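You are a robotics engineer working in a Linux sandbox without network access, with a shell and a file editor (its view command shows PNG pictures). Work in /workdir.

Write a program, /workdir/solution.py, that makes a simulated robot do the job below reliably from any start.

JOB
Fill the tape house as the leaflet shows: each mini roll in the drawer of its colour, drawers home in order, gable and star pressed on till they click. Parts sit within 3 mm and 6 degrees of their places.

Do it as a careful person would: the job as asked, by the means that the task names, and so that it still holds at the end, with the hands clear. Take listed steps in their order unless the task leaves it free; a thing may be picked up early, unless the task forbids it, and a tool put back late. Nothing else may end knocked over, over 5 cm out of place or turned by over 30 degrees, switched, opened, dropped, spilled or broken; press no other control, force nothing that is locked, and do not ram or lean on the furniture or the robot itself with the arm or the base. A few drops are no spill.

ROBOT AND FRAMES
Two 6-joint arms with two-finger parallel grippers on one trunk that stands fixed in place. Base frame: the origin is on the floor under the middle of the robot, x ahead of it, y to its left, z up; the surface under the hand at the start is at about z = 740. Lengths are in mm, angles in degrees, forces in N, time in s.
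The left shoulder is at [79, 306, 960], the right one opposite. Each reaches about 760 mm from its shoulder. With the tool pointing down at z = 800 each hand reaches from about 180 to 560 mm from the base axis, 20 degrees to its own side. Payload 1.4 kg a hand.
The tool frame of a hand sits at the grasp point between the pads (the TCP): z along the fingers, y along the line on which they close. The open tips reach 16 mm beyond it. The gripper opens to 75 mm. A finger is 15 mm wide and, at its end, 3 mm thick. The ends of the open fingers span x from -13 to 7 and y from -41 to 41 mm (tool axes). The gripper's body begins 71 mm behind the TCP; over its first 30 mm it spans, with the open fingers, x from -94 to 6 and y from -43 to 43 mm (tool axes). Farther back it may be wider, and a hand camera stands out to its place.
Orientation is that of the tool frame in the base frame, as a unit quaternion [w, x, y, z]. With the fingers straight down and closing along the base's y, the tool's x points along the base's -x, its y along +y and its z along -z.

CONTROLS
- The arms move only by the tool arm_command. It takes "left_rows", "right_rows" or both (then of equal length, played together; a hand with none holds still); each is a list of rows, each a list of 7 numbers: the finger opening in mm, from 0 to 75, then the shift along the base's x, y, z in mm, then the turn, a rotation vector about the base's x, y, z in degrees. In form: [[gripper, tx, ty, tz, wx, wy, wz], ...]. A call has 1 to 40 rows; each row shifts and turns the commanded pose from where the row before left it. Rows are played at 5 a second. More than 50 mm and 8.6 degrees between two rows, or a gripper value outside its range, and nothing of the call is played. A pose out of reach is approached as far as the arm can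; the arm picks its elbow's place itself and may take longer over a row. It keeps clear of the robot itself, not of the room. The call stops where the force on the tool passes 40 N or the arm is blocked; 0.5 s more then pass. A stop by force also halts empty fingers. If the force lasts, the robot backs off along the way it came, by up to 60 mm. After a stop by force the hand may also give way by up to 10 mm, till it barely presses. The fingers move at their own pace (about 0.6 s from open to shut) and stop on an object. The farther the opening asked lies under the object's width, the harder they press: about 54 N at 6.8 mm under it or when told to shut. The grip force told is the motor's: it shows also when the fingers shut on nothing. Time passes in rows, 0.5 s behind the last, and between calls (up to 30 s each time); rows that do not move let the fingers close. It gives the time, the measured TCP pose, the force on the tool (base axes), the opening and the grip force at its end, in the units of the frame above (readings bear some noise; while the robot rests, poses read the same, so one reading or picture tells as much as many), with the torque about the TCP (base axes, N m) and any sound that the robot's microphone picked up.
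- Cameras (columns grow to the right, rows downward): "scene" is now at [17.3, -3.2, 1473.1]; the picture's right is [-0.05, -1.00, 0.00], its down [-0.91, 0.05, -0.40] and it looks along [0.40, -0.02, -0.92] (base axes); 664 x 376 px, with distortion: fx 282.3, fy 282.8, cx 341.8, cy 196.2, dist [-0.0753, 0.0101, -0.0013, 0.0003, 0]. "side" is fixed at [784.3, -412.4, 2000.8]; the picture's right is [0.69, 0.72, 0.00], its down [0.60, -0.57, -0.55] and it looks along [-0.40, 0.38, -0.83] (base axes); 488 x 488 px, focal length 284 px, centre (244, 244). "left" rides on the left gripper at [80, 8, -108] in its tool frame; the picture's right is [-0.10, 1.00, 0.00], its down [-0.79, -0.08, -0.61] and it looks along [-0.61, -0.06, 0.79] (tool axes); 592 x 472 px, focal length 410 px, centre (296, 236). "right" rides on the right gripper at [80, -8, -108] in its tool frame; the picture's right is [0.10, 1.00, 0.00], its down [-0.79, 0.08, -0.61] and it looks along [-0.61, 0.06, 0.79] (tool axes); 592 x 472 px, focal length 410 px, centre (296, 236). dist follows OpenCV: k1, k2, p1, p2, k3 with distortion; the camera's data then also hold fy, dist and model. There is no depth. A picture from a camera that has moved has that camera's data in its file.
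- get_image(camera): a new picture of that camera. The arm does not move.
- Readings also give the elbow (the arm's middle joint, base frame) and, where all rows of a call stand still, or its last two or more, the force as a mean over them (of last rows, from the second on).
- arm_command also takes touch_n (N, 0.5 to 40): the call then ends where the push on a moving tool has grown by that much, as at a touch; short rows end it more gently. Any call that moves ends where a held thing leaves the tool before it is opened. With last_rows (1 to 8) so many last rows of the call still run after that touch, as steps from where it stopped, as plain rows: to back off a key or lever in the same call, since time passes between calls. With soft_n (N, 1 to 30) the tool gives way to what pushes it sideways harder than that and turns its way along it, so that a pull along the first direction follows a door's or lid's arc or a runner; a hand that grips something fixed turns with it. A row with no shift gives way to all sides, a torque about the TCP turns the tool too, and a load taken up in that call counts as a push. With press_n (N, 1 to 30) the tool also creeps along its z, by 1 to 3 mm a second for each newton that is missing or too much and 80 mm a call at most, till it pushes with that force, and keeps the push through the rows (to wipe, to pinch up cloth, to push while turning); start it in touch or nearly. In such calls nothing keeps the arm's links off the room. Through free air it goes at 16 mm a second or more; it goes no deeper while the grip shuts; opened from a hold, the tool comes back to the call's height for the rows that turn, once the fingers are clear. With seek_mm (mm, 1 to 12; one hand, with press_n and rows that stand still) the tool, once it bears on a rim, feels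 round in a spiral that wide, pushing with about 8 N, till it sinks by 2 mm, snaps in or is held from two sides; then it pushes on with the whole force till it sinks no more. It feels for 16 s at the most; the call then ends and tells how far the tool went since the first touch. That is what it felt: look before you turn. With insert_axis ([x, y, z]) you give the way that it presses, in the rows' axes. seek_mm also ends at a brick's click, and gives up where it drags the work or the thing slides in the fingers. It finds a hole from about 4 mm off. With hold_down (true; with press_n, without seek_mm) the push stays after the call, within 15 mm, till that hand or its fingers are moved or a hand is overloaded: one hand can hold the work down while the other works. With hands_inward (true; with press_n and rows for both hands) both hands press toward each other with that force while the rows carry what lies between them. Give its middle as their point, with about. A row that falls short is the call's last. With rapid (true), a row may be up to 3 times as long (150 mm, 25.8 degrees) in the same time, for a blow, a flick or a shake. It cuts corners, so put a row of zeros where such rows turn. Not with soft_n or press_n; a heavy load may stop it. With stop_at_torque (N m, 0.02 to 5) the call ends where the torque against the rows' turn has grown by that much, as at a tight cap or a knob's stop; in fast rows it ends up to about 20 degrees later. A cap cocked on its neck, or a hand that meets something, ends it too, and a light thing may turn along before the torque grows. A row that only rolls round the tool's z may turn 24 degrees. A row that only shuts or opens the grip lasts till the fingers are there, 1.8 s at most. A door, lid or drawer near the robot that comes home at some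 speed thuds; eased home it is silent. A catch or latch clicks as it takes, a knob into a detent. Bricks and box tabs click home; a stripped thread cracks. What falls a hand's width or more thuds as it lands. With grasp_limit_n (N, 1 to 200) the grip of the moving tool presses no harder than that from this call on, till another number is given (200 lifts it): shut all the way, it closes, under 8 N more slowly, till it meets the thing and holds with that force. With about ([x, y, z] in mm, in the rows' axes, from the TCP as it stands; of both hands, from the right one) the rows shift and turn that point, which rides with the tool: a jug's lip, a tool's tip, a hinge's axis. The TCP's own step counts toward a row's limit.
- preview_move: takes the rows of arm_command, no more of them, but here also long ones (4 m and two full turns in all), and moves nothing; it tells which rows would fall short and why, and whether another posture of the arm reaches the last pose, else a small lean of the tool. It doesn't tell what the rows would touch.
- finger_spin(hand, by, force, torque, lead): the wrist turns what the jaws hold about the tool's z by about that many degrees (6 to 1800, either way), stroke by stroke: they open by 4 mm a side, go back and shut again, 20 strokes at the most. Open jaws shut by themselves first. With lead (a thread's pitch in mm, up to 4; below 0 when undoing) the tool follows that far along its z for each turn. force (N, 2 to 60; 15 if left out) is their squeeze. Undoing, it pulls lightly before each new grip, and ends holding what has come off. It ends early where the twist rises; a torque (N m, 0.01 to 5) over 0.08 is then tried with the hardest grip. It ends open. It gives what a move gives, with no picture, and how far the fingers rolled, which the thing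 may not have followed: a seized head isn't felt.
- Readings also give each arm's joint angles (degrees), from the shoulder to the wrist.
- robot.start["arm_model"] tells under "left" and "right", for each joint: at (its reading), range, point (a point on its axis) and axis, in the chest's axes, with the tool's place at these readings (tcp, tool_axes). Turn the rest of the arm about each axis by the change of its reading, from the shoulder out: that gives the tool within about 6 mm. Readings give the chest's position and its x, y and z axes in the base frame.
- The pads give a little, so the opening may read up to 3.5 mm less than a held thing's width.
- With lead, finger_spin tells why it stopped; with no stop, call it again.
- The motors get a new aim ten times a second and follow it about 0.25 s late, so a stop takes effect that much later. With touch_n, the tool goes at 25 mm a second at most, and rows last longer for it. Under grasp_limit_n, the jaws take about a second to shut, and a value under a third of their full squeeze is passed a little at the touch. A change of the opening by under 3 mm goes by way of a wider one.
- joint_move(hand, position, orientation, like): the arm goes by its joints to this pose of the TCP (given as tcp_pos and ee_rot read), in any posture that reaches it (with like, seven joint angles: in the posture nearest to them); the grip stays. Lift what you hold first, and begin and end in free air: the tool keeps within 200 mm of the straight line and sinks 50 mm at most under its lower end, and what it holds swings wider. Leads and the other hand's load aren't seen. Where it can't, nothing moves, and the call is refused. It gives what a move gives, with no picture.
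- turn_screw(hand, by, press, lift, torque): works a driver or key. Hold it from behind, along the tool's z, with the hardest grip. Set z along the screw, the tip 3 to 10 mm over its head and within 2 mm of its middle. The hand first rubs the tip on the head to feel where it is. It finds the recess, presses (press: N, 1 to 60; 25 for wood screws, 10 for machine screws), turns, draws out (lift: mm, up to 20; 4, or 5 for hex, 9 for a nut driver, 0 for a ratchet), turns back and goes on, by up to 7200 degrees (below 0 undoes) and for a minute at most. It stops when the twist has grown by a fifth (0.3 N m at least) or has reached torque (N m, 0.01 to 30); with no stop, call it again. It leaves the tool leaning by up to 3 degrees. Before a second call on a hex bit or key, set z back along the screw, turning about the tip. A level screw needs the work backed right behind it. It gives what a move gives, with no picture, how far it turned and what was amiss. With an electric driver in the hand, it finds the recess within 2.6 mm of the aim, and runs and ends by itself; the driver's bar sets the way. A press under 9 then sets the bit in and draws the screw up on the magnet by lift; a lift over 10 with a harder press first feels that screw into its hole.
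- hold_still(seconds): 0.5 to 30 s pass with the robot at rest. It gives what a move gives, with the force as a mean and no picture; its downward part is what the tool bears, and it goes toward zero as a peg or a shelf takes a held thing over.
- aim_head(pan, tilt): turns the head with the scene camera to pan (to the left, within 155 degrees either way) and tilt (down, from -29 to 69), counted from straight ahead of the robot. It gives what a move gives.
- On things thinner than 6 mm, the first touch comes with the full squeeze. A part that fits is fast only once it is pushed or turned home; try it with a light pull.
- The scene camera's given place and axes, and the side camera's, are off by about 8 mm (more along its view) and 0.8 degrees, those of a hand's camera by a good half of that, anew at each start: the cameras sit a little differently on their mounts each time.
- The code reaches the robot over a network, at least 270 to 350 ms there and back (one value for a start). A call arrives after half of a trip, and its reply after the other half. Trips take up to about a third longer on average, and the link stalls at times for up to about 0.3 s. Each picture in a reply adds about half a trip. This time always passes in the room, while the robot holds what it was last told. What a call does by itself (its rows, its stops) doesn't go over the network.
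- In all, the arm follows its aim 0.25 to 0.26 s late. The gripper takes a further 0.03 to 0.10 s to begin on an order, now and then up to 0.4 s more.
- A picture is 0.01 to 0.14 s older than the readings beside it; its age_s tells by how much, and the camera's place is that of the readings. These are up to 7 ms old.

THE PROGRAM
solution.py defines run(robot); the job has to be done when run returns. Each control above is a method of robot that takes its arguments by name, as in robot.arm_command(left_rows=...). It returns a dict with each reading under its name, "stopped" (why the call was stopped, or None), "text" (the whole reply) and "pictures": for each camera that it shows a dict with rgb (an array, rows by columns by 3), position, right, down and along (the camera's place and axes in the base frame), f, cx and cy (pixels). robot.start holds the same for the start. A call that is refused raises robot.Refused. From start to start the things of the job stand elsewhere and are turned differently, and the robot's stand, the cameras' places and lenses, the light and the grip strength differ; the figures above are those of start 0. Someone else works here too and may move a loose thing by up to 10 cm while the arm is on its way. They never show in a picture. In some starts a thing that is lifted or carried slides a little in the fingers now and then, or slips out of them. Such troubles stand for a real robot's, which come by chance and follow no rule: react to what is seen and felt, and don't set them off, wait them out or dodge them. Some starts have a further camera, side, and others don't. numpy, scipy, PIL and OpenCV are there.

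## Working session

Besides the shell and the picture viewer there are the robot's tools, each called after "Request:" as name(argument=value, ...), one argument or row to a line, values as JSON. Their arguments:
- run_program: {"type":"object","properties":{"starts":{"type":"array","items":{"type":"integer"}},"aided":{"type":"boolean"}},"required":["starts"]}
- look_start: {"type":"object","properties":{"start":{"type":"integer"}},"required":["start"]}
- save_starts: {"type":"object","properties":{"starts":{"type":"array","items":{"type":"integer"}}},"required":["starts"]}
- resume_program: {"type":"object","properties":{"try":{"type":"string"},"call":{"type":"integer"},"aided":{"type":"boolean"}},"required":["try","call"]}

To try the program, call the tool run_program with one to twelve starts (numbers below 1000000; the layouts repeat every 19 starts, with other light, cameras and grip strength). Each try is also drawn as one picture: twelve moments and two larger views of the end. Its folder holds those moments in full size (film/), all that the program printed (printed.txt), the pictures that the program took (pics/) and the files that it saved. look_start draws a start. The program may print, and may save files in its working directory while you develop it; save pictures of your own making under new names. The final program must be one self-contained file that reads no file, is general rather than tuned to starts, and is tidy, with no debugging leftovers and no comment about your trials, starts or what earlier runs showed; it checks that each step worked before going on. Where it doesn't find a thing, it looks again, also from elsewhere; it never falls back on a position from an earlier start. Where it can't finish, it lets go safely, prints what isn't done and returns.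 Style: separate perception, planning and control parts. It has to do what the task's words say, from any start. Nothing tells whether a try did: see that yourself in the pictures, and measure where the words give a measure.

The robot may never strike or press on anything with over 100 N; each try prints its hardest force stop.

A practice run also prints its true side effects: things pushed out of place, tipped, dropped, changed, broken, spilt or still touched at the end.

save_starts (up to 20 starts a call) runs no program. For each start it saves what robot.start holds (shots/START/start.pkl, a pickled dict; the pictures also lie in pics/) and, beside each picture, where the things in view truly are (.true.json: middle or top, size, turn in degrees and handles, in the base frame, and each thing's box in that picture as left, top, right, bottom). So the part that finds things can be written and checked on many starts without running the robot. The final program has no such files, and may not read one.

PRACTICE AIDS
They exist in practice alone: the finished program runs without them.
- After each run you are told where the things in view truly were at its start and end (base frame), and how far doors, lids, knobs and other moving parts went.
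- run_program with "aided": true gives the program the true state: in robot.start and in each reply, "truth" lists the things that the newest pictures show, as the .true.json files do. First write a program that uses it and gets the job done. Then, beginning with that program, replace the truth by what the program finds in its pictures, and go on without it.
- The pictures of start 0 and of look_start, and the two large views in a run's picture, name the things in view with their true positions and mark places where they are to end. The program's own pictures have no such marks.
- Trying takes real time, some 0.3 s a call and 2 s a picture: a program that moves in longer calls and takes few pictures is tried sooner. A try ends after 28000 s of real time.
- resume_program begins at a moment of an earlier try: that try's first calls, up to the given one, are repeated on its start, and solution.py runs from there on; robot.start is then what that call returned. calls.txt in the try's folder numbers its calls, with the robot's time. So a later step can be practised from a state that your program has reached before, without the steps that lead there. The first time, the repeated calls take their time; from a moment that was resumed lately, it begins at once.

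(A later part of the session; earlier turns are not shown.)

View /workdir/v/a.png

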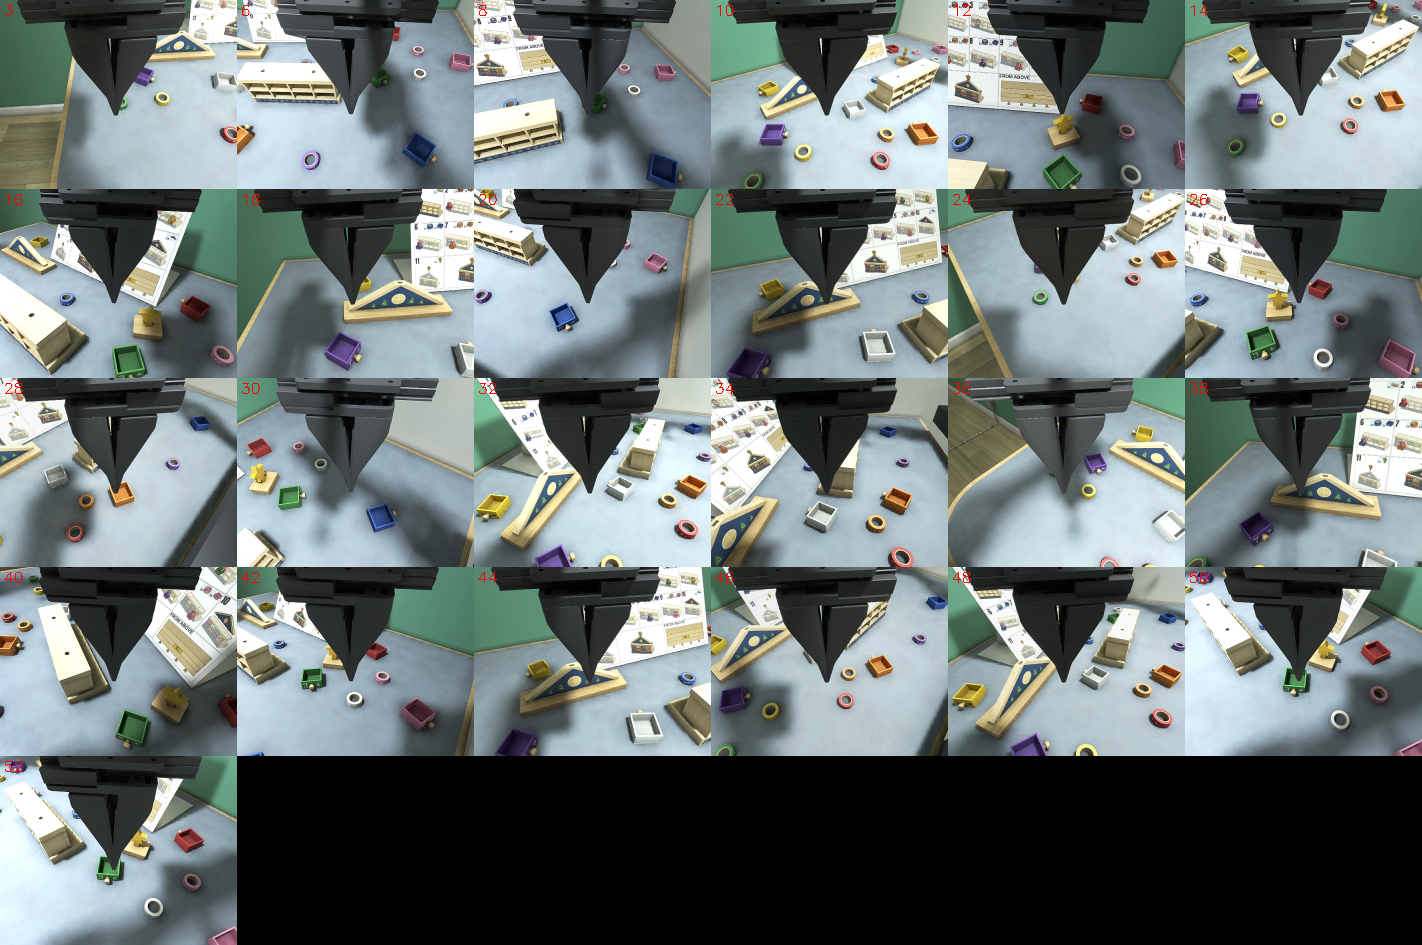

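```bash
cd /workdir; cat > dev/f2.py <<'E'
import sys;sys.path.insert(0,'/workdir/dev')
from replay import *
import lib
IM=[]
def setup(G):
    S=G['Sighting'];si=S.__init__
    def init(s,*a):
        si(s,*a)
        if s.shape is G['LEAFLET'] and s.support>.55 and len(IM)<LIM:
            im=lib.draw(s.picture,[(s.shape,s.pose)],2);IM.append(cv2.resize(im,None,fx=.5,fy=.5,interpolation=cv2.INTER_AREA));print(G['R'].n,'%.2f %.2f %.2f'%(s.support,s.balance,s.share))
    S.__init__=init
for run,n,LIM in(('runs/008_start2',45,2),('runs/008_start13',56,4),('runs/008_start6',33,6)):
    replay(run,n,setup=setup,quiet=True)
lib.tile(IM,3)
E
python3 dev/f2.py
```

```text
22 0.77 0.27 0.55
44 0.72 0.19 0.58
14 0.82 0.29 0.54
40 0.75 0.26 0.45
16 0.71 0.34 0.48
26 0.84 0.61 0.36
```

View /workdir/v/a.png

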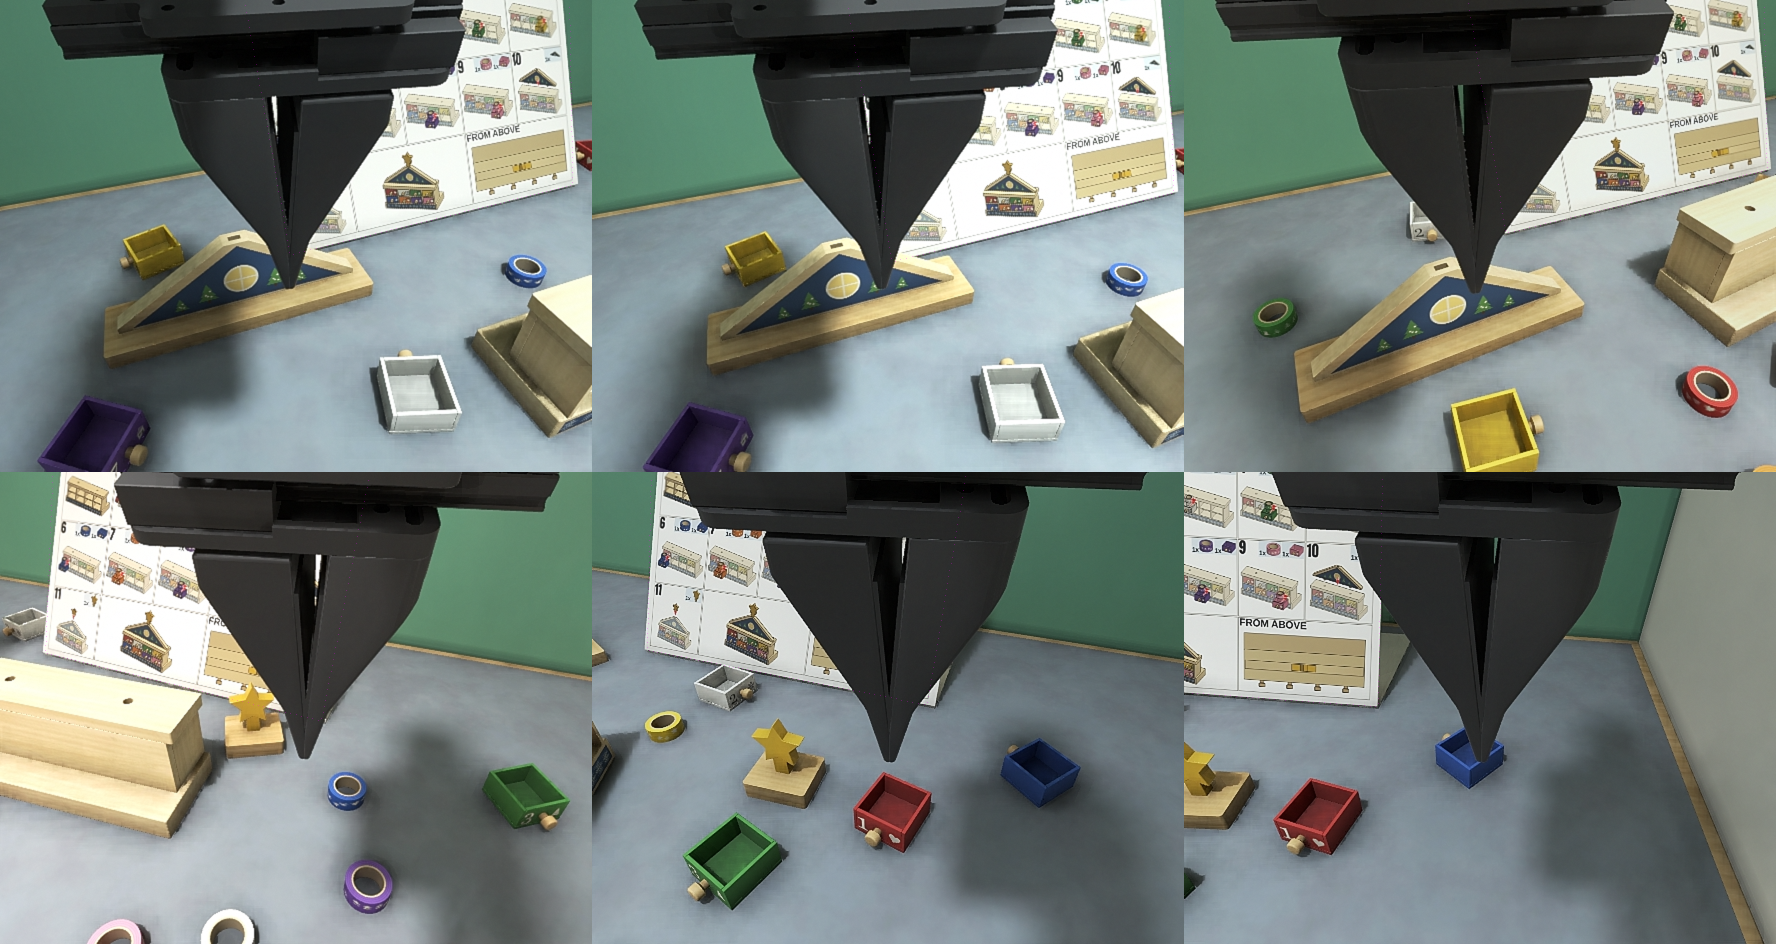

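```bash
cd /workdir; cat > dev/f2.py <<'E'
import sys;sys.path.insert(0,'/workdir/dev')
from replay import *
np.set_printoptions(precision=1,suppress=True,linewidth=200)
def setup(G):
    S=G['Sighting'];si=S.__init__
    def init(s,*a):
        si(s,*a)
        if s.shape is G['LEAFLET'] and s.support>.55:
            print(G['R'].n,'%.2f %.2f %.2f'%(s.support,s.balance,s.share))
            for sg in(1,-1):
                ch=[i for i in s.shown if s.shape.points[i,1]*sg>205.9][::3]
                if len(ch)<2: continue
                P,px,n,_=s.project(ch);o,c=s.picture.edge_offsets(px,n,12);r=s.rates(ch,P,n)[:,1]*sg
                print('  ',sg,s.shape.points[ch,2].round(),o/r)
    S.__init__=init
for run,n in(('runs/008_start2',45),('runs/008_start13',56),('runs/008_start6',33)):
    replay(run,n,setup=setup,quiet=True)
E
python3 dev/f2.py
```

```text
22 0.77 0.27 0.55
   -1 [147. 128. 109.  90.  72.  53.  34.  16.] [-4.4 -2.8 -0.7  1.   2.5  5.3  6.3  8. ]
44 0.72 0.19 0.58
   -1 [172. 153. 134. 115.  97.  78.  59.  41.  22.   3.] [ -7.8  -5.8  -4.3  -2.   -0.7   1.3   3.  -12.7   6.9   8. ]
14 0.82 0.29 0.54
   -1 [109.  90.  72.  53.  34.  16.] [-2.8 -1.3  0.6  2.8  4.5  6.1]
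40 0.75 0.26 0.45
   1 [  3.  22.  41.  59.  78.  97. 115.] [ 5.1  4.5  2.1  1.  -1.1 -2.3 -4.1]
16 0.71 0.34 0.48
   1 [  3.  22.  41.  59.  78.  97. 115.] [ 5.   3.8  2.4  1.  -0.3 -1.3 -2.5]
26 0.84 0.61 0.36
   -1 [109.  90.  72.  53.  34.  16.] [ 1.3  1.2  0.4 -0.2 -0.3 -0.7]
28 0.92 0.00 0.36
31 0.65 0.30 0.74
   1 [  3.  22.  41.  59.  78.  97. 115.] [12.3  0.7 -0.2 -0.7 -3.2  0.3  7.5]
   -1 [209. 190. 172. 153. 134. 115.  97.  78.  59.  41.  22.   3.] [-10.8  -0.9  -0.2   0.1   0.7   1.5   2.    2.5   3.    3.6   4.2   4.6]
```

```bash
cd /workdir; cat > dev/f2.py <<'E'
import sys;sys.path.insert(0,'/workdir/dev')
from replay import *
np.set_printoptions(precision=2,suppress=True,linewidth=200)
A=[]
def setup(G):
    S=G['Sighting'];si=S.__init__
    def init(s,*a):
        si(s,*a)
        if s.shape is G['LEAFLET'] and s.support>.55 and s.balance>.1: A.append((s.picture,s.pose,s.spread,s.screens))
    S.__init__=init
for run,n in(('runs/008_start2',45),('runs/008_start13',56),('runs/008_start6',33)):
    replay(run,n,setup=setup,quiet=True)
from lib import *
for lean in(12,15,18,20,22,24,26,30):
  for w in(200,206,212):
    h=290;x,z=h*np.sin(np.radians(lean)),h*np.cos(np.radians(lean))
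    sheet = [(0, -w, 0), (0, w, 0), (x, w, z), (x, -w, z)]
    sh=Shape([np.array([*sheet, (140, -w, 0), (140, w, 0)], float)],lines=[stroke(sheet[k - 1], sheet[k], 7.0) for k in (0, 1, 2)])
    R=[Sighting(p,sh,T,np.diag([6,12,3,.5,.5,1.])**2,[(LEAFLET if False else a,b) for a,b in sc]) for p,T,sp,sc in A]
    print(lean,w,np.array([r.balance for r in R]),np.array([r.support for r in R]))
E
python3 dev/f2.py
```

```text
12 200 [0.1 0.1 0.1 0.2 0.4 0.3 0.2] [0.7 0.8 0.9 0.7 0.7 0.7 0.6]
12 206 [0.1 0.4 0.1 0.1 0.3 0.3 0.2] [0.7 0.9 0.9 0.7 0.7 0.7 0.5]
12 212 [0.1 0.3 0.4 0.1 0.3 0.3 0.1] [0.7 0.9 1.  0.7 0.7 0.7 0.5]
15 200 [0.1 0.1 0.2 0.2 0.4 0.4 0.2] [0.7 0.7 0.8 0.7 0.7 0.7 0.6]
15 206 [0.1 0.1 0.2 0.1 0.4 0.4 0.2] [0.7 0.8 0.9 0.7 0.7 0.7 0.6]
15 212 [0.1 0.2 0.3 0.2 0.3 0.3 0.2] [0.7 0.9 0.9 0.6 0.7 0.7 0.5]
18 200 [0.2 0.1 0.3 0.3 0.5 0.4 0.3] [0.7 0.7 0.8 0.7 0.7 0.7 0.6]
18 206 [0.2 0.1 0.2 0.2 0.4 0.4 0.2] [0.7 0.8 0.9 0.7 0.7 0.7 0.6]
18 212 [0.2 0.2 0.2 0.2 0.4 0.3 0.2] [0.7 0.9 0.9 0.7 0.7 0.7 0.6]
20 200 [0.2 0.2 0.3 0.2 0.4 0.3 0.3] [0.7 0.7 0.8 0.7 0.7 0.7 0.6]
20 206 [0.2 0.1 0.2 0.2 0.4 0.4 0.3] [0.8 0.7 0.8 0.7 0.7 0.8 0.6]
20 212 [0.2 0.1 0.2 0.2 0.4 0.4 0.2] [0.8 0.7 0.9 0.7 0.7 0.8 0.6]
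22 200 [0.3 0.2 0.3 0.3 0.3 0.4 0.3] [0.8 0.7 0.8 0.7 0.7 0.8 0.6]
22 206 [0.3 0.2 0.3 0.3 0.5 0.4 0.2] [0.8 0.7 0.8 0.7 0.7 0.7 0.6]
22 212 [0.3 0.1 0.1 0.3 0.5 0.4 0.2] [0.8 0.7 0.8 0.7 0.7 0.7 0.6]
24 200 [0.3 0.3 0.2 0.3 0.4 0.5 0.3] [0.8 0.7 0.8 0.8 0.7 0.8 0.6]
24 206 [0.3 0.3 0.3 0.3 0.5 0.4 0.2] [0.8 0.7 0.8 0.8 0.7 0.8 0.6]
24 212 [0.3 0.2 0.3 0.3 0.5 0.4 0.3] [0.8 0.7 0.8 0.7 0.7 0.8 0.4]
26 200 [0.2 0.2 0.2 0.3 0.3 0.6 0.3] [0.8 0.7 0.8 0.7 0.7 0.8 0.7]
26 206 [0.2 0.2 0.2 0.3 0.4 0.6 0.3] [0.8 0.7 0.8 0.8 0.7 0.8 0.6]
26 212 [0.3 0.2 0.3 0.3 0.5 0.6 0.4] [0.8 0.7 0.8 0.7 0.7 0.8 0.6]
30 200 [0.9 0.8 0.7 0.9 0.9 1.  0.6] [1.  0.9 0.9 0.9 0.9 1.  0.8]
30 206 [0.9 0.9 0.8 0.9 0.8 1.  0.8] [1.  1.  1.  0.9 0.9 1.  0.9]
30 212 [0.9 0.9 0.9 0.8 0.9 1.  0.9] [1.  1.  1.  0.9 0.9 1.  1. ]
```

```bash
cd /workdir; python3 - <<'E'
import re
p='dev/src/20_shapes.py';s=open(p).read()
s=s.replace('''[(0, -206, 0), (0, 206, 0), (128, 206, 262), (128, -206, 262)]''','''[(0, -210, 0), (0, 210, 0), (148.5, 210, 257), (148.5, -210, 257)]''').replace("(140, -206, 0), (140, 206, 0)","(150, -210, 0), (150, 210, 0)")
open(p,'w').write(s)
p='dev/src/50_world.py';s=open(p).read()
s=s.replace("LEAFLET: 0.5,","LEAFLET: 0.68,");open(p,'w').write(s)
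E
cat > dev/f3.py <<'E'
import sys;sys.path.insert(0,'/workdir/dev')
from replay import *
np.set_printoptions(precision=2,suppress=True,linewidth=200)
for run in('runs/008_start2','runs/008_start13','runs/008_start6'):
  D=[]
  def setup(G):
    A=G['Arm'];pl=A.play
    def play(s,*a,**k):
        r=pl(s,*a,**k)
        fr=s.chain.frames(s.joints);ax=np.array(s.chain.axes(fr));p=fr[-1][:3,3]
        F=np.array(r[s.name+'_ft_force']);M=np.array(r[s.name+'_wrist_torque'])
        tau=np.array([ax[k]@(np.cross((p-fr[k][:3,3])/1000,F)+M) for k in range(6)])
        if not r['stopped']: D.append((s.aim-s.joints,tau))
        return r
    A.play=play
  replay(run,None,setup=setup,quiet=True)
  d,t=np.array(D).transpose(1,0,2);print(run,len(d))
  print('Nm/rad',np.array([np.polyfit(np.radians(d[:,k]),t[:,k],1)[0] for k in range(6)]),'corr',np.array([np.corrcoef(d[:,k],t[:,k])[0,1] for k in range(6)]),'off',np.array([np.polyfit(t[:,k],d[:,k],1)[1] for k in range(6)]))
E
python3 dev/f3.py; python3 - <<'E'
import json,glob
for s in range(19):
    A={t['name']:t for f in glob.glob(f'/workdir/shots/{s}/pics/*.true.json') for t in json.load(open(f))['things']}
    print(s,[(n,A[n]['centre'][:2],A[n]['yaw']) for n in('gable','star') if n in A],end='; ')
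E
```

```text
calls 89 t 142.2 cpu 13
runs/008_start2 62
Nm/rad [  -6.6   33.2 -115.1   63.7   -4.1    1.4] corr [-0.1  0.7 -0.8  0.4 -0.3  0.1] off [ 0.  -0.  -0.2  0.1 -0.   0. ]
calls 92 t 158.1 cpu 28
runs/008_start13 65
Nm/rad [-19.7  20.1 -94.4 -33.6  -0.5   0.7] corr [-0.4  0.5 -0.7 -0.2 -0.   0. ] off [-0.  -0.2 -0.  -0.   0.  -0.1]
calls 82 t 137.8 cpu 38
runs/008_start6 59
Nm/rad [-15.5   6.  -38.7  27.7   0.5   0.3] corr [-0.2  0.1 -0.5  0.3  0.   0. ] off [-0.  -0.  -0.  -0.1  0.1 -0. ]
0 []; 1 []; 2 []; 3 []; 4 []; 5 []; 6 []; 7 []; 8 []; 9 []; 10 []; 11 []; 12 []; 13 [('gable', [612.0, 361.0], -88.0), ('star', [663.0, -103.0], -63.0)]; 14 []; 15 []; 16 []; 17 []; 18 []; 
```

```bash
cd /workdir; cat > dev/f3.py <<'E'
import sys;sys.path.insert(0,'/workdir/dev')
from replay import *
np.set_printoptions(precision=2,suppress=True,linewidth=200)
for run in('runs/008_start2','runs/008_start13','runs/008_start6'):
  D=[]
  def setup(G):
    A=G['Arm'];pl=A.play
    def play(s,*a,**k):
        r=pl(s,*a,**k)
        fr=s.chain.frames(s.joints);ax=np.array(s.chain.axes(fr));p=fr[-1][:3,3]
        J=np.array([np.r_[np.cross(ax[k],(p-fr[k][:3,3])/1000),ax[k]] for k in range(6)])
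        F=np.r_[r[s.name+'_ft_force'],r[s.name+'_wrist_torque']]
        if not r['stopped']: D.append((np.linalg.inv(J)*np.radians(s.aim-s.joints),F,J,s.aim-s.joints))
        return r
    A.play=play
  replay(run,None,setup=setup,quiet=True)
  pickle.dump(D,open('/tmp/f3_%s.pkl'%run[-2:],'wb'))
  for sl in(slice(0,3),slice(3,6)):
    A=np.vstack([d[0][sl] for d in D]);b=np.hstack([d[1][sl] for d in D]);k=np.linalg.lstsq(A,b,rcond=None)[0];print(run,k,b.std(),(b-A@k).std())
E
python3 dev/f3.py; grep -o "hardest.*" runs/00*/printed.txt | head -3; cat runs/008_start2/notes.txt | cut -c1-700
```

```text
calls 89 t 142.2 cpu 14
runs/008_start2 [-31.4 -52.8 -17.2  -0.5  20.5 -16.2] 3.031828164827765 1.6069811853317244
runs/008_start2 [-1.1 -1.2  0.8 -2.4 -2.7 -5.9] 0.046680291356309626 0.030649141843350942
calls 92 t 158.1 cpu 30
runs/008_start13 [-30.9 -50.9 -25.3  13.8 -26.   -1.7] 2.481786699184649 1.4711982953510108
runs/008_start13 [ 2.9 -0.4 -0.  -2.1 -3.2 -3.8] 0.04148949313696971 0.0326656682734303
calls 82 t 137.8 cpu 40
runs/008_start6 [-29.5 -34.3  10.9 -29.9 -41.2  -2.5] 2.8835979977488013 2.455258679768874
runs/008_start6 [-0.  -0.8  0.9 -2.4 -3.3 -4.8] 0.050223923238306954 0.03857503539829173
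runs/006_start10/printed.txt:hardest at 40 N
[52 84] survey 52 1
```

```bash
cd /workdir; cat > dev/e7.py <<'E'
def dump(world, name):
    nm={DRAWER:'drawer',ROLL:'roll',HOUSE:'house',GABLE:'gable',STAR:'star',HOLDER:'holder',BLOCK:'block',LEAFLET:'leaflet'}
    pickle.dump(([(nm[t.shape],t.pose,t.seen,t.tint,t.knob_votes) for t in world.things],[a.faults for a in world.arms],world.rims),open(name,'wb'))
def main(robot):
    W=World();L,R=[Arm(robot,h,W) for h in('left','right')]
    survey(W);note('survey',robot.n,len(missing_shapes(W)));dump(W,'world.pkl')
    for lf in W.of(LEAFLET):
        L.park();T=pose([lf.pose[0,3]-270,lf.pose[1,3]-30,950])@pointing(8,55)
        try: R.travel(T,grip=75);R.look();note('leaflet')
        except Trouble as e: note(e)
    R.park();H=W.of(HOLDER)[0];H.name='holder';gb=W.of(GABLE)[0];arm=L
    for mode in('over','press'):
        for tilt in(35,40,45,48):
            seat=shift(-23,0,16)@pointing(0,tilt)@shift(-7,0,-16)
            rm=Space(W,arm,75).room(np.array([shift(z=4)@H.pose@seat,shift(-10,0,25)@H.pose@seat]))
            if rm.min()>1: break
        else: note('no reach',rm);return
        sp=Space(W,arm,75,ignore=[H,gb],load=[(HOLDER,inverse(seat))])
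        for way in(50,35,20):
            if sp.room(np.array([shift(-way)@H.pose@seat]),False)[0]>3: break
        else: note('blocked');return
        arm.travel(shift(-10,0,25)@H.pose@seat,grip=75);arm.look();arm.straight(shift(z=6)@H.pose@seat);arm.look();P=H.pose;G=P@seat
        note(mode,tilt,way,to_step(P),'F0',arm.force)
        if mode=='over':
            arm.straight(shift(z=-18)@G,speed=30);note('F',arm.force,to_step(inverse(G)@arm.pose))
            arm.follow(between(shift(z=-18)@G,shift(-way,0,-18)@G,6),30);note('F',arm.force,(arm.pose-G)[:3,3])
        else:
            arm.straight(G,speed=30)
            r=arm.play([arm.aim]*5,press_n=6,insert_axis=[0,0,-1]);note(r['text'],(arm.pose-G)[:3,3])
            r=arm.follow(between(G,shift(-way)@G,6),30,press_n=6,insert_axis=[0,0,-1]);note(r['text'],(arm.pose-G)[:3,3])
        H.put_on_table(shift(-way)@P,sliding(5,3));arm.straight(shift(-way-10,0,30)@G);note('up',(arm.pose-shift(-way-10,0,30)@G)[:3,3]);arm.look(FULL_HOLDER)
        H=W.of(HOLDER)[0];gb=W.of(GABLE)[0];note('moved',to_step(H.pose)-to_step(P),H.missed)
E
sh dev/mk.sh e7.py; sed -i 's/G=replay(run,int(sys.argv\[2\]),/G=replay(run,int(sys.argv[2]),src="solution.py",/' dev/f1.py;  python3 dev/f1.py runs/008_start13 52; python3 dev/f1.py runs/008_start2 52
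```

```text
8 [604.  66.] 3.0 sup 0.42 bal 0.30 share 0.36 False
14 [742.  57.] 0.0 sup 0.97 bal 0.82 share 0.53 True
)
    ~~~~~~~~^^^^^^^^^
  File "solution.py", line 1479, in look
    return self.world.observe(self, self.picture(), wanted)
                                    ~~~~~~~~~~~~^^
  File "solution.py", line 1476, in picture
    return Picture(self.robot.get_image(camera=self.name)["pictures"][self.name])
                   ~~~~~~~~~~~~~~~~~~~~~~~~~~~~~~~~~~~~~~~~~~~~~~~~~~^^^^^^^^^^^
KeyError: 'left'

calls 16 t 26.8 cpu 7
12 [698. 107.] 0.0 sup 0.85 bal 0.73 share 0.31 True

    ~~~~~~~~^^^^^^^^^
  File "solution.py", line 1479, in look
    return self.world.observe(self, self.picture(), wanted)
                                    ~~~~~~~~~~~~^^
  File "solution.py", line 1476, in picture
    return Picture(self.robot.get_image(camera=self.name)["pictures"][self.name])
                   ~~~~~~~~~~~~~~~~~~~~~~~~~~~~~~~~~~~~~~~~~~~~~~~~~~^^^^^^^^^^^
KeyError: 'right'

calls 14 t 19.8 cpu 5
```

```bash
cd /workdir; cat > dev/src/80_survey.py <<'E'
# =============================================================================
# The job: finding the kit
# =============================================================================

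LARGE = ((LEAFLET, LEAFLET), (FULL_HOLDER, HOLDER), (FULL_BLOCK, BLOCK), (HOUSE, HOUSE))


def missing_shapes(world):
    """The shapes of which not all things have been found for certain."""
    small = [shape for shape in TINTS if sum(thing.seen > 1 for thing in world.colour_matches(shape).values()) < 8]
    return small + [shape for shape, part in LARGE if not any(thing.seen > 1 for thing in world.of(part))]


def first_looks(world, arm):
    """Calibrates an arm's camera, and looks for the table's rim and the leaflet from well above all things."""
    world.calibrate(arm, arm.picture())
    arm.set_grip(0.0)
    picture = arm.picture()
    world.calibrate(arm, picture)
    world.observe(arm, picture, missing_shapes(world))
    side = arm.chain.side
    above = upright(*arm.chain.shoulder[:2], 990.0, -12.0 * side) @ shift(290.0)
    for yaw in (30.0, 50.0):
        if side not in world.rims:
            arm.travel(above @ pointing(side * yaw, 5.0))
            arm.look(*missing_shapes(world))
    arm.travel(shift(60.0, -70.0 * side) @ above @ pointing(-8.0 * side, 28.0))
    arm.look(*missing_shapes(world))


def survey(world):
    """Looks over the table until the whole kit is known, and names its parts."""
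    for arm in world.arms:
        first_looks(world, arm)
    for count in range(22):
        wanted = missing_shapes(world)
        if not wanted:
            break
        weights = world.unseen * (world.inside_rims(TABLE_SPOTS) > 15)
        for thing in world.things:
            if thing.seen < 2:
                weights[np.linalg.norm(TABLE_SPOTS[:, :2] - thing.pose[:2, 3], axis=1) < 40] += 2.0
        amount, arm, tool = best_view(world, world.arms, weights, highest_only=not world.of(LEAFLET))
        if amount < 0.5:
            world.unseen[:] = 1.0
            continue
        other = world.arms[arm is world.arms[0]]
        if gap(other.pose, tool) < 330:
            other.park()
        arm.travel(tool)
        arm.look(*wanted)
E
python3 - <<'E'
p='/workdir/dev/src/40_vision.py';s=open(p).read()
p='/workdir/dev/src/50_world.py';s=open(p).read()
s=s.replace("sighting.share < (0.25 if shape is LEAFLET else 0.5)","sighting.share < 0.5");open(p,'w').write(s)
E
cat > /tmp/t.py <<'E'
import sys;sys.path.insert(0,'/workdir/dev')
from lib import *
for side in(1,-1):
    c=Chain(side,(0,0,960));above = upright(*c.shoulder[:2], 990.0, -12.0 * side) @ shift(290.0)
    T=shift(60.0, -70.0 * side) @ above @ pointing(-8.0 * side, 28.0);print(T[:3,3],c.solve(T),(T@c.mount)[:3,3])
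E
python3 /tmp/t.py; sh dev/mk.sh e7.py
```

```text
[403.7 169.7 990. ] [20.9  4.6 99.2 48.2 90.4  0.8] [ 292.6  218.4 1047.9]
[ 403.7 -169.7  990. ] [20.9  4.6 99.2 48.2 90.4  0.8] [ 292.6 -218.4 1047.9]
```

Request:
run_program(
  starts=[0,1,2,3,4,5,6,7,8,9],
  aided=true,
)

```text
start 0: the program ran to its end; ended at 135 s after 75 calls; force stops 0; side effects: none; picture: runs/009_start0/film.png
truly, at the start (base frame, mm): plywood house middle [416.0, -197.0, 787.0], turned -172.0 degrees; little drawer middle [561.0, -436.0, 753.0], turned 163.0 degrees; mini roll middle [573.0, 64.0, 747.0], turned -144.0 degrees; little drawer middle [443.0, -83.0, 753.0], turned 162.0 degrees; mini roll middle [592.0, -512.0, 747.0], turned -65.0 degrees; little drawer middle [550.0, -354.0, 753.0], turned -2.0 degrees; mini roll middle [357.0, -62.0, 747.0], turned -58.0 degrees; little drawer middle [479.0, 152.0, 753.0], turned -55.0 degrees; mini roll middle [359.0, 8.0, 747.0], turned -136.0 degrees; little drawer middle [377.0, -381.0, 753.0], turned 93.0 degrees; mini roll middle [668.0, -73.0, 747.0], turned -14.0 degrees; little drawer middle [404.0, 308.0, 753.0], turned 84.0 degrees; mini roll middle [553.0, 388.0, 747.0], turned -67.0 degrees; little drawer middle [677.0, 403.0, 753.0], turned 53.0 degrees; mini roll middle [318.0, -548.0, 747.0], turned -20.0 degrees; little drawer middle [461.0, -329.0, 753.0], turned -165.0 degrees
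truly, at the end (base frame, mm): plywood house middle [416.0, -197.0, 787.0], turned -172.0 degrees; little drawer middle [561.0, -436.0, 753.0], turned 163.0 degrees; mini roll middle [573.0, 64.0, 747.0], turned -144.0 degrees; little drawer middle [443.0, -83.0, 753.0], turned 162.0 degrees; mini roll middle [592.0, -512.0, 747.0], turned -65.0 degrees; little drawer middle [550.0, -354.0, 753.0], turned -2.0 degrees; mini roll middle [357.0, -62.0, 747.0], turned -58.0 degrees; little drawer middle [479.0, 152.0, 753.0], turned -55.0 degrees; mini roll middle [359.0, 8.0, 747.0], turned -136.0 degrees; little drawer middle [377.0, -381.0, 753.0], turned 93.0 degrees; mini roll middle [668.0, -73.0, 747.0], turned -14.0 degrees; little drawer middle [404.0, 308.0, 753.0], turned 84.0 degrees; mini roll middle [553.0, 388.0, 747.0], turned -67.0 degrees; little drawer middle [677.0, 403.0, 753.0], turned 53.0 degrees; mini roll middle [318.0, -548.0, 747.0], turned -20.0 degrees; little drawer middle [461.0, -329.0, 753.0], turned -165.0 degrees
calls 75 t 134.3 cpu 23

start 1: the program ran to its end; ended at 57 s after 34 calls; force stops 0; side effects: none; picture: runs/009_start1/film.png
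truly, at the start (base frame, mm): plywood house middle [538.0, -48.0, 787.0], turned -90.0 degrees; little drawer middle [443.0, -83.0, 753.0], turned -95.0 degrees; mini roll middle [496.0, 242.0, 747.0], turned 84.0 degrees; little drawer middle [450.0, 379.0, 753.0], turned 141.0 degrees; mini roll middle [409.0, -529.0, 747.0], turned 137.0 degrees; little drawer middle [753.0, -482.0, 753.0], turned -178.0 degrees; mini roll middle [351.0, -79.0, 747.0], turned 45.0 degrees; little drawer middle [533.0, 118.0, 753.0], turned -108.0 degrees; mini roll middle [578.0, 465.0, 747.0], turned -171.0 degrees; little drawer middle [291.0, -187.0, 753.0], turned 123.0 degrees; mini roll middle [586.0, -430.0, 747.0], turned 91.0 degrees; little drawer middle [668.0, -29.0, 753.0], turned -31.0 degrees; mini roll middle [368.0, 240.0, 747.0], turned -116.0 degrees; little drawer middle [376.0, 99.0, 753.0], turned 76.0 degrees; mini roll middle [667.0, -180.0, 747.0], turned 63.0 degrees; little drawer middle [376.0, -290.0, 753.0], turned -30.0 degrees
truly, at the end (base frame, mm): plywood house middle [538.0, -48.0, 787.0], turned -90.0 degrees; little drawer middle [443.0, -83.0, 753.0], turned -95.0 degrees; mini roll middle [496.0, 242.0, 747.0], turned 84.0 degrees; little drawer middle [450.0, 379.0, 753.0], turned 141.0 degrees; mini roll middle [409.0, -529.0, 747.0], turned 137.0 degrees; little drawer middle [753.0, -482.0, 753.0], turned -178.0 degrees; mini roll middle [351.0, -79.0, 747.0], turned 45.0 degrees; little drawer middle [533.0, 118.0, 753.0], turned -108.0 degrees; mini roll middle [578.0, 465.0, 747.0], turned -171.0 degrees; little drawer middle [291.0, -187.0, 753.0], turned 123.0 degrees; mini roll middle [586.0, -430.0, 747.0], turned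 91.0 degrees; little drawer middle [668.0, -29.0, 753.0], turned -31.0 degrees; mini roll middle [368.0, 240.0, 747.0], turned -116.0 degrees; little drawer middle [376.0, 99.0, 753.0], turned 76.0 degrees; mini roll middle [667.0, -180.0, 747.0], turned 63.0 degrees; little drawer middle [376.0, -290.0, 753.0], turned -30.0 degrees
calls 34 t 56.2 cpu 10

start 2: the program ran to its end; ended at 62 s after 41 calls; force stops 0; side effects: none; picture: runs/009_start2/film.png
truly, at the start (base frame, mm): plywood house middle [493.0, -89.0, 787.0], turned -90.0 degrees; little drawer middle [753.0, -357.0, 753.0], turned 167.0 degrees; mini roll middle [352.0, 157.0, 747.0], turned 130.0 degrees; little drawer middle [513.0, 98.0, 753.0], turned 73.0 degrees; mini roll middle [556.0, -425.0, 747.0], turned 24.0 degrees; little drawer middle [539.0, -305.0, 753.0], turned -44.0 degrees; mini roll middle [458.0, 399.0, 747.0], turned -55.0 degrees; little drawer middle [752.0, 283.0, 753.0], turned -164.0 degrees; mini roll middle [463.0, 288.0, 747.0], turned -58.0 degrees; little drawer middle [334.0, -389.0, 753.0], turned -37.0 degrees; mini roll middle [591.0, -82.0, 747.0], turned -48.0 degrees; little drawer middle [349.0, 19.0, 753.0], turned 64.0 degrees; mini roll middle [393.0, 92.0, 747.0], turned 29.0 degrees; little drawer middle [545.0, 323.0, 753.0], turned -34.0 degrees; mini roll middle [306.0, -158.0, 747.0], turned 19.0 degrees; little drawer middle [603.0, -558.0, 753.0], turned -18.0 degrees
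truly, at the end (base frame, mm): plywood house middle [493.0, -89.0, 787.0], turned -90.0 degrees; little drawer middle [753.0, -357.0, 753.0], turned 167.0 degrees; mini roll middle [352.0, 157.0, 747.0], turned 130.0 degrees; little drawer middle [513.0, 98.0, 753.0], turned 73.0 degrees; mini roll middle [556.0, -425.0, 747.0], turned 24.0 degrees; little drawer middle [539.0, -305.0, 753.0], turned -44.0 degrees; mini roll middle [458.0, 399.0, 747.0], turned -55.0 degrees; little drawer middle [752.0, 283.0, 753.0], turned -164.0 degrees; mini roll middle [463.0, 288.0, 747.0], turned -58.0 degrees; little drawer middle [334.0, -389.0, 753.0], turned -37.0 degrees; mini roll middle [591.0, -82.0, 747.0], turned -48.0 degrees; little drawer middle [349.0, 19.0, 753.0], turned 64.0 degrees; mini roll middle [393.0, 92.0, 747.0], turned 29.0 degrees; little drawer middle [545.0, 323.0, 753.0], turned -34.0 degrees; mini roll middle [306.0, -158.0, 747.0], turned 19.0 degrees; little drawer middle [603.0, -558.0, 753.0], turned -18.0 degrees
calls 41 t 61.1 cpu 9

start 3: the program ran to its end; ended at 65 s after 41 calls; force stops 0; side effects: none; picture: runs/009_start3/film.png
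truly, at the start (base frame, mm): plywood house middle [440.0, 14.0, 787.0], turned 0.0 degrees; little drawer middle [598.0, -319.0, 753.0], turned 40.0 degrees; mini roll middle [475.0, 264.0, 747.0], turned 91.0 degrees; little drawer middle [526.0, 401.0, 753.0], turned 1.0 degrees; mini roll middle [447.0, -563.0, 747.0], turned -155.0 degrees; little drawer middle [385.0, -387.0, 753.0], turned -95.0 degrees; mini roll middle [647.0, 120.0, 747.0], turned -176.0 degrees; little drawer middle [307.0, 119.0, 753.0], turned 31.0 degrees; mini roll middle [415.0, 128.0, 747.0], turned -56.0 degrees; little drawer middle [574.0, -487.0, 753.0], turned 49.0 degrees; mini roll middle [623.0, -84.0, 747.0], turned -158.0 degrees; little drawer middle [753.0, 184.0, 753.0], turned -86.0 degrees; mini roll middle [534.0, 228.0, 747.0], turned 27.0 degrees; little drawer middle [270.0, 358.0, 753.0], turned -51.0 degrees; mini roll middle [694.0, -363.0, 747.0], turned -4.0 degrees; little drawer middle [329.0, -239.0, 753.0], turned -83.0 degrees
truly, at the end (base frame, mm): plywood house middle [440.0, 14.0, 787.0], turned 0.0 degrees; little drawer middle [598.0, -319.0, 753.0], turned 40.0 degrees; mini roll middle [475.0, 264.0, 747.0], turned 91.0 degrees; little drawer middle [526.0, 401.0, 753.0], turned 1.0 degrees; mini roll middle [447.0, -563.0, 747.0], turned -155.0 degrees; little drawer middle [385.0, -387.0, 753.0], turned -95.0 degrees; mini roll middle [647.0, 120.0, 747.0], turned -176.0 degrees; little drawer middle [574.0, -487.0, 753.0], turned 49.0 degrees; mini roll middle [623.0, -84.0, 747.0], turned -158.0 degrees; little drawer middle [753.0, 184.0, 753.0], turned -86.0 degrees; mini roll middle [534.0, 228.0, 747.0], turned 27.0 degrees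; little drawer middle [270.0, 358.0, 753.0], turned -51.0 degrees; mini roll middle [694.0, -363.0, 747.0], turned -4.0 degrees; little drawer middle [329.0, -239.0, 753.0], turned -83.0 degrees; mini roll middle [507.0, -94.0, 747.0], turned 116.0 degrees; gable middle [627.0, 292.0, 786.0], turned -85.0 degrees
calls 41 t 64.5 cpu 9

start 4: the program ran to its end; ended at 75 s after 46 calls; force stops 0; side effects: none; picture: runs/009_start4/film.png
truly, at the start (base frame, mm): plywood house middle [579.0, -65.0, 787.0], turned 90.0 degrees; little drawer middle [385.0, -474.0, 753.0], turned 106.0 degrees; mini roll middle [390.0, 217.0, 747.0], turned -168.0 degrees; little drawer middle [437.0, 437.0, 753.0], turned -78.0 degrees; mini roll middle [436.0, -344.0, 747.0], turned 136.0 degrees; little drawer middle [673.0, -372.0, 753.0], turned 120.0 degrees; mini roll middle [506.0, 338.0, 747.0], turned 94.0 degrees; little drawer middle [522.0, 262.0, 753.0], turned -128.0 degrees; mini roll middle [431.0, 115.0, 747.0], turned -160.0 degrees; little drawer middle [490.0, -482.0, 753.0], turned -111.0 degrees; mini roll middle [532.0, -248.0, 747.0], turned 176.0 degrees; little drawer middle [426.0, -15.0, 753.0], turned -118.0 degrees; mini roll middle [341.0, 280.0, 747.0], turned -14.0 degrees; little drawer middle [513.0, 125.0, 753.0], turned 177.0 degrees; mini roll middle [707.0, -492.0, 747.0], turned -5.0 degrees; little drawer middle [427.0, -251.0, 753.0], turned 112.0 degrees
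truly, at the end (base frame, mm): plywood house middle [579.0, -65.0, 787.0], turned 90.0 degrees; little drawer middle [385.0, -474.0, 753.0], turned 106.0 degrees; mini roll middle [390.0, 217.0, 747.0], turned -168.0 degrees; little drawer middle [437.0, 437.0, 753.0], turned -78.0 degrees; mini roll middle [436.0, -344.0, 747.0], turned 136.0 degrees; little drawer middle [673.0, -372.0, 753.0], turned 120.0 degrees; mini roll middle [506.0, 338.0, 747.0], turned 94.0 degrees; little drawer middle [522.0, 262.0, 753.0], turned -128.0 degrees; mini roll middle [431.0, 115.0, 747.0], turned -160.0 degrees; little drawer middle [490.0, -482.0, 753.0], turned -111.0 degrees; mini roll middle [532.0, -248.0, 747.0], turned 176.0 degrees; little drawer middle [426.0, -15.0, 753.0], turned -118.0 degrees; mini roll middle [341.0, 280.0, 747.0], turned -14.0 degrees; little drawer middle [513.0, 125.0, 753.0], turned 177.0 degrees; mini roll middle [707.0, -492.0, 747.0], turned -5.0 degrees; little drawer middle [427.0, -251.0, 753.0], turned 112.0 degrees
calls 46 t 74.5 cpu 11

start 5: the program ran to its end; ended at 78 s after 47 calls; force stops 0; side effects: none; picture: runs/009_start5/film.png
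truly, at the start (base frame, mm): plywood house middle [551.0, -44.0, 787.0], turned -84.0 degrees; little drawer middle [674.0, -507.0, 753.0], turned 115.0 degrees; mini roll middle [309.0, 247.0, 747.0], turned 150.0 degrees; little drawer middle [443.0, 11.0, 753.0], turned -28.0 degrees; mini roll middle [464.0, -282.0, 747.0], turned -57.0 degrees; little drawer middle [586.0, -479.0, 753.0], turned 83.0 degrees; mini roll middle [585.0, 124.0, 747.0], turned -120.0 degrees; little drawer middle [520.0, 281.0, 753.0], turned 20.0 degrees; mini roll middle [335.0, 172.0, 747.0], turned -49.0 degrees; little drawer middle [431.0, -512.0, 753.0], turned -86.0 degrees; mini roll middle [554.0, -398.0, 747.0], turned -133.0 degrees; little drawer middle [303.0, 64.0, 753.0], turned -123.0 degrees; mini roll middle [395.0, 358.0, 747.0], turned -127.0 degrees; little drawer middle [490.0, 170.0, 753.0], turned -150.0 degrees; mini roll middle [625.0, -401.0, 747.0], turned -160.0 degrees; little drawer middle [480.0, -399.0, 753.0], turned 92.0 degrees
truly, at the end (base frame, mm): plywood house middle [551.0, -44.0, 787.0], turned -84.0 degrees; little drawer middle [674.0, -507.0, 753.0], turned 115.0 degrees; mini roll middle [309.0, 247.0, 747.0], turned 150.0 degrees; little drawer middle [443.0, 11.0, 753.0], turned -28.0 degrees; mini roll middle [464.0, -282.0, 747.0], turned -57.0 degrees; little drawer middle [586.0, -479.0, 753.0], turned 83.0 degrees; mini roll middle [585.0, 124.0, 747.0], turned -120.0 degrees; little drawer middle [520.0, 281.0, 753.0], turned 20.0 degrees; little drawer middle [431.0, -512.0, 753.0], turned -86.0 degrees; mini roll middle [554.0, -398.0, 747.0], turned -133.0 degrees; little drawer middle [303.0, 64.0, 753.0], turned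 -123.0 degrees; mini roll middle [395.0, 358.0, 747.0], turned -127.0 degrees; little drawer middle [490.0, 170.0, 753.0], turned -150.0 degrees; mini roll middle [625.0, -401.0, 747.0], turned -160.0 degrees; little drawer middle [480.0, -399.0, 753.0], turned 92.0 degrees; mini roll middle [439.0, -77.0, 747.0], turned 130.0 degrees
calls 47 t 77.5 cpu 11

start 6: the program ran to its end; ended at 92 s after 58 calls; force stops 0; side effects: none; picture: runs/009_start6/film.png
truly, at the start (base frame, mm): plywood house middle [456.0, 120.0, 787.0], turned 27.0 degrees; little drawer middle [591.0, -156.0, 753.0], turned -101.0 degrees; mini roll middle [459.0, 560.0, 747.0], turned 23.0 degrees; little drawer middle [703.0, 85.0, 753.0], turned -7.0 degrees; mini roll middle [409.0, -38.0, 747.0], turned 99.0 degrees; little drawer middle [507.0, -57.0, 753.0], turned -106.0 degrees; mini roll middle [582.0, 613.0, 747.0], turned -87.0 degrees; little drawer middle [434.0, 425.0, 753.0], turned -102.0 degrees; mini roll middle [624.0, 112.0, 747.0], turned 6.0 degrees; little drawer middle [691.0, -267.0, 753.0], turned 142.0 degrees; mini roll middle [345.0, -107.0, 747.0], turned -68.0 degrees; little drawer middle [593.0, 281.0, 753.0], turned 89.0 degrees; mini roll middle [466.0, 349.0, 747.0], turned 36.0 degrees; little drawer middle [323.0, 270.0, 753.0], turned -165.0 degrees; mini roll middle [402.0, -231.0, 747.0], turned -27.0 degrees; little drawer middle [320.0, -274.0, 753.0], turned 34.0 degrees
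truly, at the end (base frame, mm): plywood house middle [456.0, 120.0, 787.0], turned 27.0 degrees; little drawer middle [591.0, -156.0, 753.0], turned -101.0 degrees; mini roll middle [459.0, 560.0, 747.0], turned 23.0 degrees; little drawer middle [703.0, 85.0, 753.0], turned -7.0 degrees; mini roll middle [409.0, -38.0, 747.0], turned 99.0 degrees; little drawer middle [507.0, -57.0, 753.0], turned -106.0 degrees; mini roll middle [582.0, 613.0, 747.0], turned -87.0 degrees; little drawer middle [434.0, 425.0, 753.0], turned -102.0 degrees; mini roll middle [624.0, 112.0, 747.0], turned 6.0 degrees; little drawer middle [691.0, -267.0, 753.0], turned 142.0 degrees; mini roll middle [345.0, -107.0, 747.0], turned -68.0 degrees; little drawer middle [593.0, 281.0, 753.0], turned 89.0 degrees; mini roll middle [466.0, 349.0, 747.0], turned 36.0 degrees; little drawer middle [323.0, 270.0, 753.0], turned -165.0 degrees; mini roll middle [402.0, -231.0, 747.0], turned -27.0 degrees; little drawer middle [320.0, -274.0, 753.0], turned 34.0 degrees
calls 58 t 92.3 cpu 15

start 7: the program ran to its end; ended at 90 s after 55 calls; force stops 0; side effects: none; picture: runs/009_start7/film.png
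truly, at the start (base frame, mm): plywood house middle [533.0, -153.0, 787.0], turned -84.0 degrees; little drawer middle [641.0, -261.0, 753.0], turned 118.0 degrees; mini roll middle [535.0, 258.0, 747.0], turned 63.0 degrees; little drawer middle [551.0, 130.0, 753.0], turned 103.0 degrees; mini roll middle [377.0, -318.0, 747.0], turned 55.0 degrees; little drawer middle [334.0, -493.0, 753.0], turned -38.0 degrees; mini roll middle [371.0, 38.0, 747.0], turned 158.0 degrees; little drawer middle [365.0, -135.0, 753.0], turned -59.0 degrees; mini roll middle [614.0, 282.0, 747.0], turned 86.0 degrees; little drawer middle [664.0, -458.0, 753.0], turned 21.0 degrees; mini roll middle [431.0, -544.0, 747.0], turned -130.0 degrees; little drawer middle [440.0, 211.0, 753.0], turned -103.0 degrees; mini roll middle [396.0, 325.0, 747.0], turned 61.0 degrees; little drawer middle [642.0, -168.0, 753.0], turned 39.0 degrees; mini roll middle [479.0, -651.0, 747.0], turned 174.0 degrees; little drawer middle [562.0, -434.0, 753.0], turned -107.0 degrees
truly, at the end (base frame, mm): plywood house middle [533.0, -153.0, 787.0], turned -84.0 degrees; little drawer middle [641.0, -261.0, 753.0], turned 118.0 degrees; mini roll middle [535.0, 258.0, 747.0], turned 63.0 degrees; little drawer middle [551.0, 130.0, 753.0], turned 103.0 degrees; mini roll middle [377.0, -318.0, 747.0], turned 55.0 degrees; little drawer middle [334.0, -493.0, 753.0], turned -38.0 degrees; little drawer middle [365.0, -135.0, 753.0], turned -59.0 degrees; mini roll middle [614.0, 282.0, 747.0], turned 86.0 degrees; little drawer middle [664.0, -458.0, 753.0], turned 21.0 degrees; mini roll middle [431.0, -544.0, 747.0], turned -130.0 degrees; little drawer middle [440.0, 211.0, 753.0], turned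 -103.0 degrees; mini roll middle [396.0, 325.0, 747.0], turned 61.0 degrees; little drawer middle [642.0, -168.0, 753.0], turned 39.0 degrees; mini roll middle [479.0, -651.0, 747.0], turned 174.0 degrees; little drawer middle [562.0, -434.0, 753.0], turned -107.0 degrees; mini roll middle [412.0, -408.0, 747.0], turned 121.0 degrees
calls 55 t 89.6 cpu 13

start 8: the program ran to its end; ended at 82 s after 50 calls; force stops 0; side effects: none; picture: runs/009_start8/film.png
truly, at the start (base frame, mm): plywood house middle [428.0, -89.0, 787.0], turned 151.0 degrees; little drawer middle [509.0, -434.0, 753.0], turned 120.0 degrees; mini roll middle [457.0, 278.0, 747.0], turned 16.0 degrees; little drawer middle [549.0, 313.0, 753.0], turned -17.0 degrees; mini roll middle [765.0, -299.0, 747.0], turned -177.0 degrees; little drawer middle [502.0, -574.0, 753.0], turned 64.0 degrees; mini roll middle [647.0, 78.0, 747.0], turned 174.0 degrees; little drawer middle [316.0, 369.0, 753.0], turned -3.0 degrees; mini roll middle [591.0, -59.0, 747.0], turned 166.0 degrees; little drawer middle [641.0, -400.0, 753.0], turned -75.0 degrees; mini roll middle [757.0, -481.0, 747.0], turned -120.0 degrees; little drawer middle [617.0, -200.0, 753.0], turned -123.0 degrees; mini roll middle [443.0, 129.0, 747.0], turned 72.0 degrees; little drawer middle [412.0, 421.0, 753.0], turned 142.0 degrees; mini roll middle [636.0, -577.0, 747.0], turned 123.0 degrees; little drawer middle [368.0, -258.0, 753.0], turned -153.0 degrees
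truly, at the end (base frame, mm): plywood house middle [428.0, -89.0, 787.0], turned 151.0 degrees; little drawer middle [509.0, -434.0, 753.0], turned 120.0 degrees; mini roll middle [457.0, 278.0, 747.0], turned 16.0 degrees; little drawer middle [549.0, 313.0, 753.0], turned -17.0 degrees; mini roll middle [765.0, -299.0, 747.0], turned -177.0 degrees; little drawer middle [502.0, -574.0, 753.0], turned 64.0 degrees; mini roll middle [647.0, 78.0, 747.0], turned 174.0 degrees; little drawer middle [316.0, 369.0, 753.0], turned -3.0 degrees; mini roll middle [591.0, -59.0, 747.0], turned 166.0 degrees; little drawer middle [641.0, -400.0, 753.0], turned -75.0 degrees; mini roll middle [757.0, -481.0, 747.0], turned -120.0 degrees; little drawer middle [617.0, -200.0, 753.0], turned -123.0 degrees; little drawer middle [412.0, 421.0, 753.0], turned 142.0 degrees; mini roll middle [636.0, -577.0, 747.0], turned 123.0 degrees; little drawer middle [368.0, -258.0, 753.0], turned -153.0 degrees; mini roll middle [393.0, -357.0, 747.0], turned 74.0 degrees
calls 50 t 81.3 cpu 12

start 9: the program ran to its end; ended at 65 s after 37 calls; force stops 0; side effects: none; picture: runs/009_start9/film.png
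truly, at the start (base frame, mm): plywood house middle [425.0, -76.0, 787.0], turned -179.0 degrees; little drawer middle [516.0, -343.0, 753.0], turned -151.0 degrees; mini roll middle [384.0, 83.0, 747.0], turned 99.0 degrees; little drawer middle [556.0, 63.0, 753.0], turned 81.0 degrees; mini roll middle [441.0, -490.0, 747.0], turned 18.0 degrees; little drawer middle [625.0, -263.0, 753.0], turned 172.0 degrees; mini roll middle [624.0, -64.0, 747.0], turned 30.0 degrees; little drawer middle [517.0, 268.0, 753.0], turned -73.0 degrees; mini roll middle [406.0, 152.0, 747.0], turned 57.0 degrees; little drawer middle [668.0, -503.0, 753.0], turned 40.0 degrees; mini roll middle [372.0, -245.0, 747.0], turned 150.0 degrees; little drawer middle [311.0, 210.0, 753.0], turned -23.0 degrees; mini roll middle [404.0, 447.0, 747.0], turned -91.0 degrees; little drawer middle [773.0, 218.0, 753.0], turned -80.0 degrees; mini roll middle [456.0, -177.0, 747.0], turned 38.0 degrees; little drawer middle [294.0, -370.0, 753.0], turned 144.0 degrees
truly, at the end (base frame, mm): plywood house middle [425.0, -76.0, 787.0], turned -179.0 degrees; little drawer middle [516.0, -343.0, 753.0], turned -151.0 degrees; mini roll middle [384.0, 83.0, 747.0], turned 99.0 degrees; little drawer middle [556.0, 63.0, 753.0], turned 81.0 degrees; mini roll middle [441.0, -490.0, 747.0], turned 18.0 degrees; little drawer middle [625.0, -263.0, 753.0], turned 172.0 degrees; mini roll middle [624.0, -64.0, 747.0], turned 30.0 degrees; little drawer middle [517.0, 268.0, 753.0], turned -73.0 degrees; little drawer middle [668.0, -503.0, 753.0], turned 40.0 degrees; mini roll middle [372.0, -245.0, 747.0], turned 150.0 degrees; little drawer middle [311.0, 210.0, 753.0], turned -23.0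 degrees; mini roll middle [404.0, 447.0, 747.0], turned -91.0 degrees; little drawer middle [773.0, 218.0, 753.0], turned -80.0 degrees; mini roll middle [456.0, -177.0, 747.0], turned 38.0 degrees; little drawer middle [294.0, -370.0, 753.0], turned 144.0 degrees; mini roll middle [785.0, -321.0, 747.0], turned 50.0 degrees
calls 37 t 64.2 cpu 9
```

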